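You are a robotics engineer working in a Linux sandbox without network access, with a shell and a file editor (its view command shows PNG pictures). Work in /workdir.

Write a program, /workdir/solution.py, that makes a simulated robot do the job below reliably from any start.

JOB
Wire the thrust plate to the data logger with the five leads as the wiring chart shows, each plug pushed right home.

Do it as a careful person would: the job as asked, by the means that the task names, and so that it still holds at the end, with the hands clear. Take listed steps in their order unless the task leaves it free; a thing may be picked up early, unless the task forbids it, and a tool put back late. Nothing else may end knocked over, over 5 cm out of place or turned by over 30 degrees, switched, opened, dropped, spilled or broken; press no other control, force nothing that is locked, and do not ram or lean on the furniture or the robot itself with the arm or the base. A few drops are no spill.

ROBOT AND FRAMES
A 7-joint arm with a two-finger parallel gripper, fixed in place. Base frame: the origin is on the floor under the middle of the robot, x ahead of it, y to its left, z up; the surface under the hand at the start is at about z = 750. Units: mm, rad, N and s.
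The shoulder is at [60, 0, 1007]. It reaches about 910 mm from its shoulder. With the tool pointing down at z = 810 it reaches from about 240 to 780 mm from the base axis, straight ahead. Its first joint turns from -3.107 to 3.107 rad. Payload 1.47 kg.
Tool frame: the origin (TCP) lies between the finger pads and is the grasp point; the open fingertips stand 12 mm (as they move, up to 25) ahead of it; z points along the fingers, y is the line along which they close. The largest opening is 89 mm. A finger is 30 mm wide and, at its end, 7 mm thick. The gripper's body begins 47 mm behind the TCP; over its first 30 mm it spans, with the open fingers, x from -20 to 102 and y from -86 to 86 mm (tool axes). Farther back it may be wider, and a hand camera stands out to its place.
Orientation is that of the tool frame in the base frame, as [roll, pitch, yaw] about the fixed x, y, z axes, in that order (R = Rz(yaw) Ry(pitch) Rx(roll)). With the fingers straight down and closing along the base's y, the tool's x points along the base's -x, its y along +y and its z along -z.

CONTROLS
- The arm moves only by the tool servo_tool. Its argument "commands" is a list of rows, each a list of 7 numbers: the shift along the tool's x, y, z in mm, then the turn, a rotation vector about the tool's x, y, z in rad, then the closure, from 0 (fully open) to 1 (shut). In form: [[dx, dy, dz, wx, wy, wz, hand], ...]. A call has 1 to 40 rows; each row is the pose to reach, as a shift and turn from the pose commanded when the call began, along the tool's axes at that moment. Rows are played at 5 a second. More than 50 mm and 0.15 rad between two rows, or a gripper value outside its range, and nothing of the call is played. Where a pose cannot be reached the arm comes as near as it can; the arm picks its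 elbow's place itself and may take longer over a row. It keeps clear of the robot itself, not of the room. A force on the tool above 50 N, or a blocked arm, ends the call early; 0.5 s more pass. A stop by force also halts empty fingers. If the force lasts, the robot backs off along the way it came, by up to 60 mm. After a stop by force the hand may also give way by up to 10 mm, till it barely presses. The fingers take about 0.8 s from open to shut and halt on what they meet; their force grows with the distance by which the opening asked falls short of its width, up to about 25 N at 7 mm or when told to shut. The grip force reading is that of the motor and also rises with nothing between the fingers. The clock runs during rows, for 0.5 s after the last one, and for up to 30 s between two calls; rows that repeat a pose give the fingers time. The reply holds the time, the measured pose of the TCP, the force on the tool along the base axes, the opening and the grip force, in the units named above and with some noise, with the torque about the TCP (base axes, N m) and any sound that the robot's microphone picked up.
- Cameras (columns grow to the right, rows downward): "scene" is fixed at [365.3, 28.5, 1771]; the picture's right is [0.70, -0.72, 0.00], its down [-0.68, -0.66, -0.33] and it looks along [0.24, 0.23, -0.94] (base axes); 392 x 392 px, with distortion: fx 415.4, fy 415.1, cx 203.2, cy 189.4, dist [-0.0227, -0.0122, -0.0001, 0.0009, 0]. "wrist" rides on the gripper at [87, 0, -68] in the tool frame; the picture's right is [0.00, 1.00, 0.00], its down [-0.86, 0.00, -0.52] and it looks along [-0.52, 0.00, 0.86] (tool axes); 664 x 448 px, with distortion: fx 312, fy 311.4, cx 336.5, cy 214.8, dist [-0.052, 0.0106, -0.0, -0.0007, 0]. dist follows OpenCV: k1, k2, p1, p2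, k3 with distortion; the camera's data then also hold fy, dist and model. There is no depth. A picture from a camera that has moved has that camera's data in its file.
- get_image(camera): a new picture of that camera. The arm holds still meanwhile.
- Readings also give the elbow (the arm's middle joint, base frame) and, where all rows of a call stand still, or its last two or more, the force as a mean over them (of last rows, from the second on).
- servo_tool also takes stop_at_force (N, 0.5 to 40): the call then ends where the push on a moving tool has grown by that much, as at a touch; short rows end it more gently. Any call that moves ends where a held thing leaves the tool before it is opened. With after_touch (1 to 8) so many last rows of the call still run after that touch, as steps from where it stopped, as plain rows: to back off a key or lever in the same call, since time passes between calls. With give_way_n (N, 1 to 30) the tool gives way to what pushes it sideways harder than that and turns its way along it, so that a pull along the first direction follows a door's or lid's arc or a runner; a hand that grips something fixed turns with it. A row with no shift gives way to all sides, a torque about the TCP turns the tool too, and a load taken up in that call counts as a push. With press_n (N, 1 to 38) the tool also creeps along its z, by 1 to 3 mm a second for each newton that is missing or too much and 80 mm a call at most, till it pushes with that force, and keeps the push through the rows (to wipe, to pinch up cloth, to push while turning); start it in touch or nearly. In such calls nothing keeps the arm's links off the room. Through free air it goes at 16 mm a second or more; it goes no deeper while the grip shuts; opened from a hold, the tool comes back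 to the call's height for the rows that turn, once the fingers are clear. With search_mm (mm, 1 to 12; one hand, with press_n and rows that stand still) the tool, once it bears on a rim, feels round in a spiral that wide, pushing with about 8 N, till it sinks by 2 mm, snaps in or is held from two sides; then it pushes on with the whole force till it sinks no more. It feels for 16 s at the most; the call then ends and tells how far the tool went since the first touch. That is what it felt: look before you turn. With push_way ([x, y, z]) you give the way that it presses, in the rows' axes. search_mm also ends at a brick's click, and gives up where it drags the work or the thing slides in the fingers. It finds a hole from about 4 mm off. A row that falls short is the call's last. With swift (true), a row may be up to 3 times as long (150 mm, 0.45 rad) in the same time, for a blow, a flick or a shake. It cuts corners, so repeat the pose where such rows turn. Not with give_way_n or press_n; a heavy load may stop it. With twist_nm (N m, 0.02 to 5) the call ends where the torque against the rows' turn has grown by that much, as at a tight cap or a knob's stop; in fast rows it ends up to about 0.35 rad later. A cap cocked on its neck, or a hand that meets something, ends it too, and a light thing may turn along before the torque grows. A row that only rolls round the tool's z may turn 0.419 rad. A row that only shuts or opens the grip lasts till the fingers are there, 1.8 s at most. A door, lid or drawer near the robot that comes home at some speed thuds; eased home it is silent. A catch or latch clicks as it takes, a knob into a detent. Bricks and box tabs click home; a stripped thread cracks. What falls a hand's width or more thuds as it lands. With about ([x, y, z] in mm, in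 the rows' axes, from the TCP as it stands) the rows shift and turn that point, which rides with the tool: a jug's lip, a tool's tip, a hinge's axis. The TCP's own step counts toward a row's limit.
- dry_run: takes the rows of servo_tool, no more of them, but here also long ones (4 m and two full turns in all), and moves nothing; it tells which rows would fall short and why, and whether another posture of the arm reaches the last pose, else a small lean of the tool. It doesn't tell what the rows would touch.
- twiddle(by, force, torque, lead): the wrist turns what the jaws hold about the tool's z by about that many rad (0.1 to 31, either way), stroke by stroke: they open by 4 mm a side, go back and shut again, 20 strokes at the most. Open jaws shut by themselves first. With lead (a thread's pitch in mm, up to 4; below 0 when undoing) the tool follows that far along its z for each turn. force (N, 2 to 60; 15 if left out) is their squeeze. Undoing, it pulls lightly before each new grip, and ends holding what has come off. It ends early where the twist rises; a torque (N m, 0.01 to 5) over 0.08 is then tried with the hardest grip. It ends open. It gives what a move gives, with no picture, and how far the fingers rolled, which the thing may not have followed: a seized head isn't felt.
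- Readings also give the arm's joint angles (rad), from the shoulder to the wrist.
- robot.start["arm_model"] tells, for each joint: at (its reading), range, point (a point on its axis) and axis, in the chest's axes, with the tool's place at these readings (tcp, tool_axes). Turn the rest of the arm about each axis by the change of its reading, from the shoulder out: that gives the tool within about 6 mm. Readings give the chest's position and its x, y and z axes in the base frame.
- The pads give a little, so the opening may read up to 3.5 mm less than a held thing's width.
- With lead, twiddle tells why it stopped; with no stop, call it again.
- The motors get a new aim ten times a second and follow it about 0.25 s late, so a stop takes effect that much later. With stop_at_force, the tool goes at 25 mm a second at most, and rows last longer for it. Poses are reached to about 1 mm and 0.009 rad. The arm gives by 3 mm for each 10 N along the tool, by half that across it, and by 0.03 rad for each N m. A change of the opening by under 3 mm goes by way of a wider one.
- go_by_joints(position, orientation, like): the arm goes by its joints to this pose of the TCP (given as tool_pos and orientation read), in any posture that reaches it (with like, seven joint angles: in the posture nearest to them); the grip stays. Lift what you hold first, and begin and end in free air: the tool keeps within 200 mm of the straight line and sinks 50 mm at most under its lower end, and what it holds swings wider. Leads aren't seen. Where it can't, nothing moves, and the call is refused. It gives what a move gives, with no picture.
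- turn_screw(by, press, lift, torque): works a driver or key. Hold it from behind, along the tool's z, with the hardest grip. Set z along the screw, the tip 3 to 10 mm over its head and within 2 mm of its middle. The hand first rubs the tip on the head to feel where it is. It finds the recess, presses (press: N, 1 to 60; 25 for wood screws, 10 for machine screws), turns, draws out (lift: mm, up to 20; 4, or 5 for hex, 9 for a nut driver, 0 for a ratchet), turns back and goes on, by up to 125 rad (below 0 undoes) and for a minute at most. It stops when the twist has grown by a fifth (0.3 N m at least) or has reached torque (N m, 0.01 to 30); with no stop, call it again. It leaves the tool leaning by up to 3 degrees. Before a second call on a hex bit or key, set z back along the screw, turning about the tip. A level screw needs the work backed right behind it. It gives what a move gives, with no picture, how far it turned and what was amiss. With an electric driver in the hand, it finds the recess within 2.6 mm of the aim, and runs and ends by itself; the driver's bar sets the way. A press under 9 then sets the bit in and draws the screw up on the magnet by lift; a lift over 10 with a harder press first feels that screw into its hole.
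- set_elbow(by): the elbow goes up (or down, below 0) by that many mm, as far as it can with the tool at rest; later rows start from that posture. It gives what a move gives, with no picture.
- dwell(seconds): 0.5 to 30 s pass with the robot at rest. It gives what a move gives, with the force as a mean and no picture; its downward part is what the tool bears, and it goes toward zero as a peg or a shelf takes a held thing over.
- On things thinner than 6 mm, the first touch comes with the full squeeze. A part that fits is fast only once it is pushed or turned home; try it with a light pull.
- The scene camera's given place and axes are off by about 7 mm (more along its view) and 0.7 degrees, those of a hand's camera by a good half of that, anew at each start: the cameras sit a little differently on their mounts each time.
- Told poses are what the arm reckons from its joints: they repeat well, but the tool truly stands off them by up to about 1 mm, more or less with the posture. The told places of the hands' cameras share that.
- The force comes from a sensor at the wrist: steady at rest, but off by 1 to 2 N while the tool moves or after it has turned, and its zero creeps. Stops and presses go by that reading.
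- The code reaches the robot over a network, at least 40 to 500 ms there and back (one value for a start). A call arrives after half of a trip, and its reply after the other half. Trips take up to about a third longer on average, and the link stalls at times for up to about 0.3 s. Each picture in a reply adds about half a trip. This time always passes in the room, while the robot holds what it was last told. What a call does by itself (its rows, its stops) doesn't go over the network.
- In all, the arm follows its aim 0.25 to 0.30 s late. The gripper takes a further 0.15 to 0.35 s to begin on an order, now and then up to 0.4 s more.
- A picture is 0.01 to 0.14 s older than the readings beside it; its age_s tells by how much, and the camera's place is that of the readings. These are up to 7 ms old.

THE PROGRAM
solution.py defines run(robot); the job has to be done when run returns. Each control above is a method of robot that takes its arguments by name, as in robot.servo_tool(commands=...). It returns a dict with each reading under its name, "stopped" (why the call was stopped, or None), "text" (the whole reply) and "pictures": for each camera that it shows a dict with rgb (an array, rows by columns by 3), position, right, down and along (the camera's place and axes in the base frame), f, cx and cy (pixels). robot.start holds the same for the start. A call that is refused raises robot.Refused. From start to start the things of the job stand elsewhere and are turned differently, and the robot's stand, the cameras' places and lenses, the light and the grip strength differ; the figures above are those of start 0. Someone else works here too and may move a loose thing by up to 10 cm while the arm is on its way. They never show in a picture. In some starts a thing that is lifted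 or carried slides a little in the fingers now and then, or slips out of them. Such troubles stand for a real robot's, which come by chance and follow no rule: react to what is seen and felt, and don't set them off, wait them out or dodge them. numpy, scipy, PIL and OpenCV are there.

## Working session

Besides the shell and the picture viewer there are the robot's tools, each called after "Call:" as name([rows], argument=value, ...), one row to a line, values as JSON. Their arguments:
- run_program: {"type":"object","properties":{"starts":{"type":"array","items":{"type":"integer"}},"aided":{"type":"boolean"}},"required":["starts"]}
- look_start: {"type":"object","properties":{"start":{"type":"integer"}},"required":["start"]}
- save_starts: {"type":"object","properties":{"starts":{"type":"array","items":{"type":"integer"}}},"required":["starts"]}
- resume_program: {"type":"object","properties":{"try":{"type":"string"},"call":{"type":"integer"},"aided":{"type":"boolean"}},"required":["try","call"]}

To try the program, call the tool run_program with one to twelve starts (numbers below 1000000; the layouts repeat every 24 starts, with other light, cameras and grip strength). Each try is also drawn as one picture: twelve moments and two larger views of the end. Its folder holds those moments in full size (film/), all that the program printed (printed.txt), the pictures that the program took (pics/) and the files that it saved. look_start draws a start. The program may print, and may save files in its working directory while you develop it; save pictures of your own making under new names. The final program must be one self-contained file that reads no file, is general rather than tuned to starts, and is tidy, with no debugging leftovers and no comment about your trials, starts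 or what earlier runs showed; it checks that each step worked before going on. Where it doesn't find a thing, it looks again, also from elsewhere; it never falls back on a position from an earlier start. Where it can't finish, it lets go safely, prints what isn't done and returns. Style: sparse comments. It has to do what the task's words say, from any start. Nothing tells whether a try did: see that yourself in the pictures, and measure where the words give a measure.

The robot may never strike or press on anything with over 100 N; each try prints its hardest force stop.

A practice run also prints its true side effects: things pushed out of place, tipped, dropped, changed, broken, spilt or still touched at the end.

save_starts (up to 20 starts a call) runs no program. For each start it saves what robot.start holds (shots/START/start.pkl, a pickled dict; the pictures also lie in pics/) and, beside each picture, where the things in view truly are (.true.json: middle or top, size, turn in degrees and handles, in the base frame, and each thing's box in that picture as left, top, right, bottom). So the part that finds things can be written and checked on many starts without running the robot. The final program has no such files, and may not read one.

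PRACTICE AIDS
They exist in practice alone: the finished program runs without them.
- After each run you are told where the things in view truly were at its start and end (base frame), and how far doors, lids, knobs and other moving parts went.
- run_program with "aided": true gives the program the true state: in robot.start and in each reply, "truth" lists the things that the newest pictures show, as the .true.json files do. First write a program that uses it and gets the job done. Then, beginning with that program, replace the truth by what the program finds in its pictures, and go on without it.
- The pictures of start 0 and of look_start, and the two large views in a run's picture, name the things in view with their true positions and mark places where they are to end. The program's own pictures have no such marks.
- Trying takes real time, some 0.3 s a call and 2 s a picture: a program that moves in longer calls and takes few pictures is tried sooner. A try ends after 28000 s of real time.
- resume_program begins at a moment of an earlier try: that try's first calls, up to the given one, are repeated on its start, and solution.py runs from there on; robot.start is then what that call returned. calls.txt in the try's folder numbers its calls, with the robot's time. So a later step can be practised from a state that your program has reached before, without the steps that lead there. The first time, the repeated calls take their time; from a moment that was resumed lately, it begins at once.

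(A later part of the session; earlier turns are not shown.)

Call:
run_program(starts=[355,379,350,358,359,364,369,351,362,363,368,365])

```text
start 355: the program ran to its end; ended at 473 s after 191 calls; force stops 0; side effects: none; picture: runs/026_start355/film.png
truly, at the start (base frame, mm): white lead middle [546.0, 221.0, 754.0]; white plug middle [544.0, 401.0, 760.0], turned -157.0 degrees; white plug middle [534.0, 38.0, 757.0], turned 11.0 degrees; red lead middle [541.0, 228.0, 753.0]; red plug middle [516.0, 521.0, 757.0], turned -176.0 degrees; red plug middle [561.0, -66.0, 757.0], turned 4.0 degrees; green lead middle [412.0, 203.0, 754.0]; green plug middle [455.0, 433.0, 757.0], turned 169.0 degrees; green plug middle [369.0, -28.0, 757.0], turned -9.0 degrees; blue lead middle [470.0, 351.0, 753.0]; blue plug middle [505.0, 644.0, 757.0], turned 173.0 degrees; blue plug middle [435.0, 59.0, 757.0], turned -7.0 degrees; yellow lead middle [384.0, 191.0, 753.0]; yellow plug middle [362.0, 424.0, 757.0], turned -174.0 degrees; yellow plug middle [409.0, -41.0, 757.0], turned 4.0 degrees; mug middle [640.0, -270.0, 972.0], turned -120.0 degrees
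truly, at the end (base frame, mm): white lead middle [465.0, 286.0, 767.0]; white plug middle [566.0, 346.0, 785.0], turned 90.0 degrees; white plug middle [567.0, 234.0, 784.0], turned 90.0 degrees; red lead middle [466.0, 321.0, 763.0]; red plug middle [568.0, 553.0, 784.0], turned 93.0 degrees; red plug middle [569.0, 130.0, 784.0], turned 90.0 degrees; green lead middle [477.0, 234.0, 767.0]; green plug middle [568.0, 398.0, 784.0], turned 91.0 degrees; green plug middle [568.0, 78.0, 785.0], turned 90.0 degrees; blue lead middle [459.0, 238.0, 763.0]; blue plug middle [568.0, 450.0, 784.0], turned 90.0 degrees; blue plug middle [568.0, 26.0, 784.0], turned 90.0 degrees; yellow lead middle [475.0, 338.0, 773.0]; yellow plug middle [568.0, 502.0, 785.0], turned 90.0 degrees; yellow plug middle [568.0, 182.0, 784.0], turned 90.0 degrees

start 379: the program ran to its end; ended at 385 s after 166 calls; force stops 0; side effects: none; picture: runs/026_start379/film.png
truly, at the start (base frame, mm): white lead middle [546.0, 221.0, 754.0]; white plug middle [544.0, 401.0, 760.0], turned -157.0 degrees; white plug middle [534.0, 38.0, 757.0], turned 11.0 degrees; red lead middle [541.0, 228.0, 753.0]; red plug middle [516.0, 521.0, 757.0], turned -176.0 degrees; red plug middle [561.0, -66.0, 757.0], turned 4.0 degrees; green lead middle [412.0, 203.0, 754.0]; green plug middle [455.0, 433.0, 757.0], turned 169.0 degrees; green plug middle [369.0, -28.0, 757.0], turned -9.0 degrees; blue lead middle [470.0, 351.0, 753.0]; blue plug middle [505.0, 644.0, 757.0], turned 173.0 degrees; blue plug middle [435.0, 59.0, 757.0], turned -7.0 degrees; yellow lead middle [384.0, 191.0, 753.0]; yellow plug middle [362.0, 424.0, 757.0], turned -174.0 degrees; yellow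 plug middle [409.0, -41.0, 757.0], turned 4.0 degrees
truly, at the end (base frame, mm): white lead middle [465.0, 285.0, 767.0]; white plug middle [567.0, 346.0, 784.0], turned 90.0 degrees; white plug middle [567.0, 234.0, 784.0], turned 90.0 degrees; red lead middle [465.0, 332.0, 762.0]; red plug middle [568.0, 554.0, 784.0], turned 91.0 degrees; red plug middle [568.0, 130.0, 784.0], turned 89.0 degrees; green lead middle [475.0, 235.0, 769.0]; green plug middle [568.0, 397.0, 784.0], turned 91.0 degrees; green plug middle [568.0, 78.0, 785.0], turned 89.0 degrees; blue lead middle [463.0, 243.0, 763.0]; blue plug middle [568.0, 450.0, 785.0], turned 90.0 degrees; blue plug middle [568.0, 26.0, 785.0], turned 90.0 degrees; yellow lead middle [475.0, 339.0, 773.0]; yellow plug middle [568.0, 502.0, 785.0], turned 90.0 degrees; yellow plug middle [568.0, 182.0, 785.0], turned 90.0 degrees

start 350: the program ran to its end; ended at 571 s after 228 calls; force stops 0; side effects: none; picture: runs/026_start350/film.png
truly, at the start (base frame, mm): white lead middle [508.0, 217.0, 758.0]; white plug middle [517.0, 410.0, 758.0], turned 105.0 degrees; white plug middle [482.0, 25.0, 758.0], turned -109.0 degrees; red lead middle [557.0, 206.0, 753.0]; red plug middle [544.0, 494.0, 757.0], turned -164.0 degrees; red plug middle [545.0, -84.0, 757.0], turned 2.0 degrees; green lead middle [469.0, 211.0, 753.0]; green plug middle [480.0, 445.0, 757.0], turned 177.0 degrees; green plug middle [458.0, -23.0, 757.0], turned -3.0 degrees; blue lead middle [431.0, 229.0, 753.0]; blue plug middle [456.0, 523.0, 757.0], turned 175.0 degrees; blue plug middle [406.0, -64.0, 757.0], turned -5.0 degrees; yellow lead middle [365.0, 241.0, 753.0]; yellow plug middle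 [359.0, 476.0, 757.0], turned -178.0 degrees; yellow plug middle [371.0, 7.0, 757.0], turned 2.0 degrees
truly, at the end (base frame, mm): white lead middle [472.0, 239.0, 768.0]; white plug middle [566.0, 296.0, 784.0], turned -53.0 degrees; white plug middle [566.0, 184.0, 785.0], turned 11.0 degrees; red lead middle [476.0, 285.0, 771.0]; red plug middle [568.0, 504.0, 784.0], turned 90.0 degrees; red plug middle [568.0, 80.0, 784.0], turned 90.0 degrees; green lead middle [477.0, 182.0, 767.0]; green plug middle [568.0, 348.0, 784.0], turned 90.0 degrees; green plug middle [568.0, 28.0, 784.0], turned 90.0 degrees; blue lead middle [460.0, 190.0, 761.0]; blue plug middle [568.0, 400.0, 784.0], turned 90.0 degrees; blue plug middle [568.0, -24.0, 784.0], turned 90.0 degrees; yellow lead middle [476.0, 283.0, 768.0]; yellow plug middle [568.0, 452.0, 784.0], turned 90.0 degrees; yellow plug middle [568.0, 132.0, 784.0], turned 90.0 degrees

start 358: the program ran to its end; ended at 485 s after 221 calls; force stops 0; side effects: none; picture: runs/026_start358/film.png
truly, at the start (base frame, mm): white lead middle [594.0, 261.0, 753.0]; white plug middle [605.0, 453.0, 757.0], turned 177.0 degrees; white plug middle [584.0, 68.0, 757.0], turned -3.0 degrees; red lead middle [568.0, 289.0, 753.0]; red plug middle [575.0, 583.0, 757.0], turned 179.0 degrees; red plug middle [562.0, -6.0, 757.0], turned -1.0 degrees; green lead middle [512.0, 225.0, 753.0]; green plug middle [520.0, 459.0, 757.0], turned 178.0 degrees; green plug middle [504.0, -9.0, 757.0], turned -2.0 degrees; blue lead middle [474.0, 269.0, 753.0]; blue plug middle [482.0, 563.0, 757.0], turned 179.0 degrees; blue plug middle [467.0, -26.0, 757.0], turned -1.0 degrees; yellow lead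 middle [437.0, 268.0, 753.0]; yellow plug middle [439.0, 502.0, 757.0], turned 179.0 degrees; yellow plug middle [434.0, 33.0, 757.0], turned -1.0 degrees; mug middle [690.0, -320.0, 972.0], turned -120.0 degrees
truly, at the end (base frame, mm): white lead middle [516.0, 228.0, 767.0]; white plug middle [617.0, 296.0, 784.0], turned 90.0 degrees; white plug middle [616.0, 184.0, 785.0], turned 90.0 degrees; red lead middle [513.0, 289.0, 762.0]; red plug middle [618.0, 504.0, 784.0], turned 90.0 degrees; red plug middle [618.0, 80.0, 784.0], turned 90.0 degrees; green lead middle [527.0, 190.0, 766.0]; green plug middle [618.0, 348.0, 785.0], turned 90.0 degrees; green plug middle [618.0, 28.0, 784.0], turned 90.0 degrees; blue lead middle [513.0, 180.0, 766.0]; blue plug middle [619.0, 400.0, 784.0], turned 90.0 degrees; blue plug middle [618.0, -24.0, 785.0], turned 89.0 degrees; yellow lead middle [525.0, 289.0, 772.0]; yellow plug middle [619.0, 452.0, 784.0], turned 90.0 degrees; yellow plug middle [618.0, 132.0, 785.0], turned 90.0 degrees

start 359: the program ran to its end; ended at 928 s after 419 calls; force stops 0; side effects: yellow lead a on the floor; picture: runs/026_start359/film.png
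truly, at the start (base frame, mm): white lead middle [521.0, 181.0, 755.0]; white plug middle [528.0, 372.0, 757.0], turned 176.0 degrees; white plug middle [564.0, 3.0, 758.0], turned 34.0 degrees; red lead middle [533.0, 208.0, 753.0]; red plug middle [553.0, 499.0, 757.0], turned 177.0 degrees; red plug middle [528.0, -83.0, 757.0], turned 1.0 degrees; green lead middle [455.0, 290.0, 753.0]; green plug middle [456.0, 524.0, 757.0], turned 180.0 degrees; green plug middle [455.0, 55.0, 757.0], turned 0.0 degrees; blue lead middle [431.0, 259.0, 753.0]; blue plug middle [421.0, 553.0, 757.0], turned -178.0 degrees; blue plug middle [441.0, -35.0, 757.0], turned 2.0 degrees; yellow lead middle [383.0, 229.0, 753.0]; yellow plug middle [369.0, 463.0, 757.0], turned -177.0 degrees; yellow plug middle [396.0, -5.0, 757.0], turned 3.0 degrees
truly, at the end (base frame, mm): white lead middle [477.0, 211.0, 771.0]; white plug middle [567.0, 296.0, 784.0], turned 90.0 degrees; white plug middle [566.0, 184.0, 784.0], turned -144.0 degrees; red lead middle [473.0, 275.0, 763.0]; red plug middle [568.0, 503.0, 784.0], turned 92.0 degrees; red plug middle [568.0, 80.0, 785.0], turned 90.0 degrees; green lead middle [474.0, 191.0, 766.0]; green plug middle [568.0, 348.0, 784.0], turned 90.0 degrees; green plug middle [568.0, 28.0, 784.0], turned 90.0 degrees; blue lead middle [461.0, 186.0, 763.0]; blue plug middle [568.0, 400.0, 785.0], turned 90.0 degrees; blue plug middle [568.0, -24.0, 785.0], turned 90.0 degrees; yellow plug middle [317.0, -370.0, 7.0], turned 10.0 degrees; yellow plug middle [198.0, 36.0, 53.0], turned -119.0 degrees
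Not done: the yellow plug is not home in socket 1.
Not done: the yellow plug is not home in socket B.

start 364: the program ran to its end; ended at 580 s after 247 calls; force stops 0; side effects: none; picture: runs/026_start364/film.png
truly, at the start (base frame, mm): white lead middle [548.0, 227.0, 754.0]; white plug middle [517.0, 414.0, 757.0], turned -162.0 degrees; white plug middle [550.0, 35.0, 757.0], turned 0.0 degrees; red lead middle [544.0, 315.0, 753.0]; red plug middle [587.0, 606.0, 757.0], turned 171.0 degrees; red plug middle [479.0, 27.0, 757.0], turned -16.0 degrees; green lead middle [479.0, 310.0, 753.0]; green plug middle [502.0, 542.0, 757.0], turned 176.0 degrees; green plug middle [458.0, 77.0, 757.0], turned -6.0 degrees; blue lead middle [495.0, 250.0, 753.0]; blue plug middle [455.0, 541.0, 757.0], turned -177.0 degrees; blue plug middle [540.0, -41.0, 757.0], turned 4.0 degrees; yellow lead middle [371.0, 204.0, 753.0]; yellow plug middle [353.0, 438.0, 757.0], turned -175.0 degrees; yellow plug middle [390.0, -30.0, 757.0], turned 5.0 degrees
truly, at the end (base frame, mm): white lead middle [465.0, 235.0, 767.0]; white plug middle [566.0, 296.0, 785.0], turned 90.0 degrees; white plug middle [566.0, 184.0, 784.0], turned 89.0 degrees; red lead middle [491.0, 254.0, 768.0]; red plug middle [567.0, 502.0, 784.0], turned 94.0 degrees; red plug middle [568.0, 81.0, 784.0], turned 88.0 degrees; green lead middle [476.0, 186.0, 766.0]; green plug middle [568.0, 348.0, 785.0], turned 90.0 degrees; green plug middle [568.0, 28.0, 784.0], turned 89.0 degrees; blue lead middle [466.0, 191.0, 762.0]; blue plug middle [569.0, 400.0, 785.0], turned 90.0 degrees; blue plug middle [568.0, -24.0, 784.0], turned 90.0 degrees; yellow lead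 middle [475.0, 289.0, 772.0]; yellow plug middle [568.0, 452.0, 785.0], turned 90.0 degrees; yellow plug middle [568.0, 132.0, 784.0], turned 89.0 degrees

start 369: the program ran to its end; ended at 545 s after 215 calls; force stops 0; side effects: none; picture: runs/026_start369/film.png
truly, at the start (base frame, mm): white lead middle [522.0, 265.0, 753.0]; white plug middle [518.0, 458.0, 757.0], turned -179.0 degrees; white plug middle [526.0, 73.0, 757.0], turned 1.0 degrees; red lead middle [555.0, 228.0, 753.0]; red plug middle [554.0, 522.0, 757.0], turned -180.0 degrees; red plug middle [557.0, -67.0, 757.0], turned 0.0 degrees; green lead middle [490.0, 229.0, 753.0]; green plug middle [459.0, 462.0, 757.0], turned -172.0 degrees; green plug middle [521.0, -3.0, 757.0], turned 8.0 degrees; blue lead middle [425.0, 288.0, 753.0]; blue plug middle [407.0, 566.0, 757.0], turned -167.0 degrees; blue plug middle [427.0, 8.0, 758.0], turned 15.0 degrees; yellow lead middle [418.0, 143.0, 754.0]; yellow plug middle [390.0, 372.0, 757.0], turned -167.0 degrees; yellow plug middle [419.0, -90.0, 757.0], turned 2.0 degrees; mug middle [640.0, -320.0, 972.0], turned -120.0 degrees
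truly, at the end (base frame, mm): white lead middle [472.0, 229.0, 767.0]; white plug middle [567.0, 296.0, 784.0], turned 90.0 degrees; white plug middle [566.0, 184.0, 784.0], turned 90.0 degrees; red lead middle [474.0, 292.0, 766.0]; red plug middle [568.0, 504.0, 784.0], turned 90.0 degrees; red plug middle [568.0, 80.0, 784.0], turned 89.0 degrees; green lead middle [476.0, 186.0, 763.0]; green plug middle [568.0, 348.0, 784.0], turned 90.0 degrees; green plug middle [568.0, 28.0, 783.0], turned 89.0 degrees; blue lead middle [466.0, 199.0, 765.0]; blue plug middle [568.0, 400.0, 784.0], turned 90.0 degrees; blue plug middle [568.0, -24.0, 784.0], turned 89.0 degrees; yellow lead middle [479.0, 278.0, 768.0]; yellow plug middle [568.0, 451.0, 784.0], turned 92.0 degrees; yellow plug middle [568.0, 132.0, 784.0], turned 89.0 degrees

start 351: the program ran to its end; ended at 688 s after 277 calls; force stops 0; side effects: none; picture: runs/026_start351/film.png
truly, at the start (base frame, mm): white lead middle [497.0, 190.0, 753.0]; white plug middle [503.0, 383.0, 759.0], turned 177.0 degrees; white plug middle [504.0, -3.0, 757.0], turned 3.0 degrees; red lead middle [471.0, 209.0, 753.0]; red plug middle [446.0, 502.0, 757.0], turned -177.0 degrees; red plug middle [497.0, -85.0, 757.0], turned 5.0 degrees; green lead middle [368.0, 77.0, 753.0]; green plug middle [417.0, 307.0, 757.0], turned 168.0 degrees; green plug middle [316.0, -152.0, 757.0], turned -14.0 degrees; blue lead middle [439.0, 255.0, 753.0]; blue plug middle [510.0, 538.0, 757.0], turned 174.0 degrees; blue plug middle [375.0, -31.0, 757.0], turned -14.0 degrees; yellow lead middle [319.0, 197.0, 753.0]; yellow plug middle [314.0, 431.0, 757.0], turned -179.0 degrees; yellow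 plug middle [323.0, -37.0, 757.0], turned 1.0 degrees
truly, at the end (base frame, mm): white lead middle [418.0, 171.0, 767.0]; white plug middle [516.0, 246.0, 785.0], turned 90.0 degrees; white plug middle [516.0, 134.0, 784.0], turned 90.0 degrees; red lead middle [421.0, 229.0, 763.0]; red plug middle [518.0, 454.0, 784.0], turned 90.0 degrees; red plug middle [518.0, 30.0, 784.0], turned 90.0 degrees; green lead middle [425.0, 135.0, 771.0]; green plug middle [518.0, 298.0, 784.0], turned 91.0 degrees; green plug middle [518.0, -22.0, 784.0], turned 90.0 degrees; blue lead middle [418.0, 139.0, 762.0]; blue plug middle [518.0, 350.0, 785.0], turned 90.0 degrees; blue plug middle [518.0, -74.0, 785.0], turned 90.0 degrees; yellow lead middle [426.0, 239.0, 771.0]; yellow plug middle [518.0, 402.0, 784.0], turned 90.0 degrees; yellow plug middle [518.0, 82.0, 785.0], turned 90.0 degrees

start 362: the program ran to its end; ended at 458 s after 205 calls; force stops 0; side effects: none; picture: runs/026_start362/film.png
truly, at the start (base frame, mm): white lead middle [602.0, 190.0, 753.0]; white plug middle [600.0, 382.0, 757.0], turned -179.0 degrees; white plug middle [605.0, -3.0, 757.0], turned 1.0 degrees; red lead middle [565.0, 250.0, 753.0]; red plug middle [585.0, 544.0, 757.0], turned 176.0 degrees; red plug middle [546.0, -43.0, 757.0], turned -4.0 degrees; green lead middle [517.0, 252.0, 753.0]; green plug middle [509.0, 485.0, 757.0], turned 172.0 degrees; green plug middle [509.0, 18.0, 757.0], turned -5.0 degrees; blue lead middle [526.0, 331.0, 753.0]; blue plug middle [569.0, 617.0, 757.0], turned 174.0 degrees; blue plug middle [472.0, 47.0, 757.0], turned -7.0 degrees; yellow lead middle [399.0, 268.0, 753.0]; yellow plug middle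 [397.0, 503.0, 757.0], turned -180.0 degrees; yellow plug middle [401.0, 34.0, 757.0], turned 0.0 degrees
truly, at the end (base frame, mm): white lead middle [519.0, 221.0, 766.0]; white plug middle [617.0, 296.0, 785.0], turned 90.0 degrees; white plug middle [617.0, 184.0, 784.0], turned 90.0 degrees; red lead middle [515.0, 287.0, 762.0]; red plug middle [618.0, 504.0, 785.0], turned 90.0 degrees; red plug middle [618.0, 80.0, 784.0], turned 90.0 degrees; green lead middle [524.0, 188.0, 771.0]; green plug middle [619.0, 348.0, 784.0], turned 90.0 degrees; green plug middle [618.0, 28.0, 785.0], turned 90.0 degrees; blue lead middle [516.0, 185.0, 768.0]; blue plug middle [618.0, 400.0, 784.0], turned 90.0 degrees; blue plug middle [618.0, -24.0, 784.0], turned 90.0 degrees; yellow lead middle [526.0, 288.0, 772.0]; yellow plug middle [619.0, 452.0, 784.0], turned 90.0 degrees; yellow plug middle [618.0, 132.0, 784.0], turned 90.0 degrees

start 363: the program ran to its end; ended at 426 s after 193 calls; force stops 0; side effects: none; picture: runs/026_start363/film.png
truly, at the start (base frame, mm): white lead middle [444.0, 178.0, 756.0]; white plug middle [480.0, 347.0, 757.0], turned -37.0 degrees; white plug middle [513.0, 6.0, 757.0], turned -146.0 degrees; red lead middle [492.0, 181.0, 753.0]; red plug middle [497.0, 475.0, 757.0], turned 179.0 degrees; red plug middle [491.0, -113.0, 757.0], turned 1.0 degrees; green lead middle [316.0, 91.0, 754.0]; green plug middle [307.0, 325.0, 758.0], turned 179.0 degrees; green plug middle [326.0, -143.0, 757.0], turned 1.0 degrees; blue lead middle [389.0, 195.0, 753.0]; blue plug middle [384.0, 489.0, 757.0], turned -179.0 degrees; blue plug middle [395.0, -100.0, 757.0], turned 1.0 degrees; yellow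 lead middle [324.0, 227.0, 754.0]; yellow plug middle [348.0, 459.0, 757.0], turned 176.0 degrees; yellow plug middle [328.0, -2.0, 758.0], turned 9.0 degrees; mug middle [590.0, -370.0, 972.0], turned -120.0 degrees
truly, at the end (base frame, mm): white lead middle [417.0, 199.0, 771.0]; white plug middle [516.0, 246.0, 784.0], turned -90.0 degrees; white plug middle [516.0, 134.0, 784.0], turned -90.0 degrees; red lead middle [413.0, 240.0, 762.0]; red plug middle [518.0, 454.0, 784.0], turned 90.0 degrees; red plug middle [518.0, 30.0, 784.0], turned 90.0 degrees; green lead middle [424.0, 136.0, 774.0]; green plug middle [518.0, 298.0, 784.0], turned 90.0 degrees; green plug middle [518.0, -22.0, 785.0], turned 90.0 degrees; blue lead middle [410.0, 136.0, 764.0]; blue plug middle [518.0, 350.0, 785.0], turned 91.0 degrees; blue plug middle [518.0, -73.0, 784.0], turned 89.0 degrees; yellow lead middle [425.0, 238.0, 774.0]; yellow plug middle [518.0, 402.0, 784.0], turned 91.0 degrees; yellow plug middle [518.0, 82.0, 785.0], turned 89.0 degrees

start 368: the program ran to its end; ended at 462 s after 210 calls; force stops 0; side effects: none; picture: runs/026_start368/film.png
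truly, at the start (base frame, mm): white lead middle [547.0, 207.0, 753.0]; white plug middle [571.0, 399.0, 757.0], turned 168.0 degrees; white plug middle [540.0, 15.0, 757.0], turned -1.0 degrees; red lead middle [526.0, 275.0, 753.0]; red plug middle [553.0, 568.0, 757.0], turned 175.0 degrees; red plug middle [500.0, -19.0, 757.0], turned -5.0 degrees; green lead middle [443.0, 270.0, 754.0]; green plug middle [370.0, 486.0, 758.0], turned -150.0 degrees; green plug middle [461.0, 37.0, 757.0], turned 0.0 degrees; blue lead middle [443.0, 314.0, 753.0]; blue plug middle [464.0, 608.0, 757.0], turned 176.0 degrees; blue plug middle [426.0, 20.0, 757.0], turned -4.0 degrees; yellow lead middle [385.0, 355.0, 753.0]; yellow plug middle [381.0, 590.0, 757.0], turned -179.0 degrees; yellow plug middle [388.0, 121.0, 757.0], turned 1.0 degrees; mug middle [640.0, -270.0, 972.0], turned -120.0 degrees
truly, at the end (base frame, mm): white lead middle [466.0, 279.0, 768.0]; white plug middle [567.0, 346.0, 784.0], turned 90.0 degrees; white plug middle [566.0, 234.0, 785.0], turned 90.0 degrees; red lead middle [465.0, 337.0, 762.0]; red plug middle [568.0, 554.0, 784.0], turned 90.0 degrees; red plug middle [569.0, 130.0, 784.0], turned 90.0 degrees; green lead middle [476.0, 235.0, 768.0]; green plug middle [568.0, 398.0, 785.0], turned 90.0 degrees; green plug middle [568.0, 78.0, 784.0], turned 90.0 degrees; blue lead middle [461.0, 239.0, 763.0]; blue plug middle [569.0, 450.0, 784.0], turned 90.0 degrees; blue plug middle [568.0, 26.0, 784.0], turned 90.0 degrees; yellow lead middle [475.0, 339.0, 772.0]; yellow plug middle [569.0, 502.0, 784.0], turned 90.0 degrees; yellow plug middle [568.0, 182.0, 785.0], turned 90.0 degrees

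start 365: the program ran to its end; ended at 451 s after 179 calls; force stops 0; side effects: none; picture: runs/026_start365/film.png
truly, at the start (base frame, mm): white lead middle [478.0, 376.0, 753.0]; white plug middle [490.0, 569.0, 757.0], turned 177.0 degrees; white plug middle [467.0, 184.0, 757.0], turned -3.0 degrees; red lead middle [458.0, 349.0, 753.0]; red plug middle [467.0, 643.0, 757.0], turned 178.0 degrees; red plug middle [449.0, 55.0, 757.0], turned -2.0 degrees; green lead middle [415.0, 341.0, 753.0]; green plug middle [416.0, 575.0, 757.0], turned 180.0 degrees; green plug middle [415.0, 106.0, 757.0], turned 0.0 degrees; blue lead middle [341.0, 307.0, 753.0]; blue plug middle [370.0, 600.0, 757.0], turned 174.0 degrees; blue plug middle [312.0, 14.0, 757.0], turned -6.0 degrees; yellow lead middle [297.0, 329.0, 753.0]; yellow plug middle [297.0, 563.0, 757.0], turned 180.0 degrees; yellow plug middle [297.0, 94.0, 757.0], turned 0.0 degrees
truly, at the end (base frame, mm): white lead middle [418.0, 328.0, 767.0]; white plug middle [517.0, 396.0, 785.0], turned 90.0 degrees; white plug middle [517.0, 284.0, 784.0], turned 90.0 degrees; red lead middle [422.0, 380.0, 763.0]; red plug middle [518.0, 604.0, 785.0], turned 89.0 degrees; red plug middle [518.0, 180.0, 784.0], turned 90.0 degrees; green lead middle [427.0, 292.0, 764.0]; green plug middle [518.0, 448.0, 785.0], turned 90.0 degrees; green plug middle [518.0, 128.0, 784.0], turned 89.0 degrees; blue lead middle [408.0, 290.0, 763.0]; blue plug middle [518.0, 500.0, 784.0], turned 91.0 degrees; blue plug middle [519.0, 76.0, 784.0], turned 90.0 degrees; yellow lead middle [425.0, 389.0, 772.0]; yellow plug middle [518.0, 552.0, 785.0], turned 89.0 degrees; yellow plug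 middle [518.0, 232.0, 785.0], turned 90.0 degrees
```

```bash
cd /workdir; python3 dev/sum.py 026 | sed 's/descend>move STOP the force on the tool change/dSTOP/g; s/the force on the tool change//g' | cut -c1-900; grep STOCK runs/026_start359/log.txt | grep -c yellow; awk '/^[0-9]/{n=$1} /STOCK/{c=gsub(/yellow/,"y"); printf "%s:%d ", n, c}' runs/026_start359/log.txt
```

```text
026_start350 570s w+@13 w15.3 | r-@29 PUTDOWN | r-@42 | r+@57 PUTDOWN | w-@70 | [74 dSTOP] w15.3 PUTDOWN | w-@84 w14.8 | g-@100 | g+@115 PINCH cable w2.8 | r+@125 PINCH | [129 dSTOP] cable w3.6 | g+@135 | b+@151 | r+@167 | b-@183 | y-@198 | y+@213
026_start351 687s b+@13 PUTDOWN | w-@27 PUTDOWN | w-@41 | w+@57 PINCH cable w3.2 | w+@68 push[ 1.6 -0.8 -6. ]snap | r-@84 PUTDOWN | r-@98 | r+@114 | g+@130 | [134 dSTOP] | b+@146 push[ 6.  -1.8  1. ]snap | b-@162 | [166 dSTOP] | g-@184 nograsp | g-@195 PINCH cable w3.2 | [REFUSED 210] | g-@211 | y-@233 | y+@255 push[ 5.6 -0.5  1.4]snap
026_start355 472s r-@13 | r+@28 | w+@43 | w-@59 | g+@74 | [82 insert>move STOP the held thing left the tool] PUTDOWN | g+@88 | b+@104 | g-@120 | b-@135 PINCH cable w6.4 | b-@145 | y-@161 | y+@176
026_start358 484s w+@13 PUTDOWN | w+@27 | w-@43 PINCH cable w3.7 | w-@53 | r-@68 | r+@83 PUTDOWN | r+@96 | b+@120 | g-@145 | g+@160 push[ 5.3 -0.6  1. ]snap | b-@175 | y+@190 | y-@206
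026_start359 927s w+@13 PUTDOWN | w+@26 TOW | r+@44 PINCH cable w3.1 | w-@54 PINCH | [58 dSTOP] cable w1.2 | w-@64 PINCH | [68 dSTOP] cable w3.1 | r+@75 | r-@91 PINCH cable w3.1 | r-@111 PUTDOWN thud, thud PUTDOWN | r-@134 | [138 dSTOP] push[-8.6 11.3  2.9]NO PUTDOWN | w-@162 w15.2 push[-3.2  0.7  0.2]NO | [176 insert>wedged STOP ] push[-2.5  0.8  0.5]NO w15.2 push[4.  0.2 0.4]snap push[2.9 1.  1.8]NO UNPLUG pop UNPLUG | r-@229 push[-5.9  0.5  4.6]NO | [243 insert>wedged STOP ] push[-5.4  0.7  4.8]NO | g+@258 | r-@282 PUTDOWN | b+@303 | r-@327 push[-4.1 -0.2  3. ]NO | [340 insert>wedged STOP ] push[-3.6 -0.1  2.4]NO | g-@371 | b-@395
026_start362 458s w-@13 PUTDOWN | w-@26 | w+@41 PINCH cable w3.3 | w+@51 | b+@66 | r+@82 PUTDOWN | r-@96 | r+@111 | g+@127 | g-@143 | b-@158 | y-@173 | y+@189
026_start363 426s w-@13 PINCH cable w3.1 | w-@23 | w+@38 | r-@53 | [57 dSTOP] | r+@68 PUTDOWN | r+@82 | b-@98 | b+@114 | y+@130 | y-@146 | g+@161 | g-@177
026_start364 579s r+@13 nograsp | w-@17 PUTDOWN | w-@30 | r-@45 TOW | r+@65 PINCH cable w3.5 | w+@76 | b-@91 PUTDOWN | b-@104 | g-@119 | r+@139 | g+@155 | [163 insert>move STOP ] PUTDOWN | g+@169 | [177 insert>move STOP ] PUTDOWN | g+@184 | b+@200 | y-@216 | y+@231
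026_start365 450s w-@13 | w+@28 PUTDOWN | w+@41 | r-@56 | g-@71 | g+@86 | r+@101 | b+@117 | b-@133 | y-@148 | y+@163
026_start368 462s w-@13 PUTDOWN | w+@26 PINCH | [30 dSTOP] cable w3.3 | w+@36 | r+@52 PUTDOWN | r+@65 | r-@81 | w-@96 | [100 dSTOP] | b+@103 | w-@118 | g-@133 | b-@149 | g+@164 | y+@179 | y-@195
026_start369 544s w+@13 | w-@29 PINCH | [33 dSTOP] cable w3.6 | w-@40 | r-@55 PUTDOWN | r-@68 push[-4.6 -0.8  1.3]NO | [81 insert>wedged STOP ] push[-3.5 -0.8  1.2]NO | r+@95 PUTDOWN | r+@108 | g-@124 push[3.9 0.1 5.9]snap | g+@139 | y-@154 | y+@169 | b-@185 | b+@200
026_start379 384s r-@13 | r+@28 | w+@43 | w-@59 | g+@74 | b+@89 | g-@105 | b-@120 | [124 dSTOP] | y-@136 | y+@151
7
26:2 44:2 54:2 64:2 75:2 91:2 111:2 134:0 162:0 190:0 206:0 229:0 258:0 282:0 303:0 327:0 354:0 371:0 395:0 419:0 
```

```bash
cd /workdir; ls; wc -l src/*; cat dev/build.sh; cat dev/show.sh; ls runs 2>/dev/null | tail -20
```

```text
dev
pics
runs
shots
solution.py
src
start0
view
  117 src/a_head.py
  124 src/b_sockets.py
   85 src/c_chart.py
  127 src/d_plugs.py
  119 src/e_arm.py
  161 src/f_plan.py
  440 src/g_job.py
 1173 total
#!/bin/sh
# build.sh dev | final
cd /workdir
if [ "$1" = final ]; then cat src/*.py | grep -v "^ *say(" | grep -v "  # DEV$" > solution.py; else cat src/*.py dev/wrap.py > solution.py; fi
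cd /tmp && python3 -c "import sys; sys.dont_write_bytecode=True; sys.path.insert(0,'/workdir'); import solution" && wc -l /workdir/solution.py; date
#!/bin/sh
# show.sh run from to
awk -v a=$2 -v b=$3 '/^[0-9]/{n=$1} n>=a && n<=b' /workdir/runs/$1/log.txt | sed -E 's/ q \[[^]]*\]//; s/np.float64//g; s/array//g; s/  +/ /g; s/; the commanded pose is now the measured one//; s/ of \[.*//' | grep -v "overlook>move\|look_at>move" | cut -c1-${4:-260}
023_start332
023_start333
023_start334
023_start335
023_start340
023_start345
024_x331
025_x331
026_start350
026_start351
026_start355
026_start358
026_start359
026_start362
026_start363
026_start364
026_start365
026_start368
026_start369
026_start379
```

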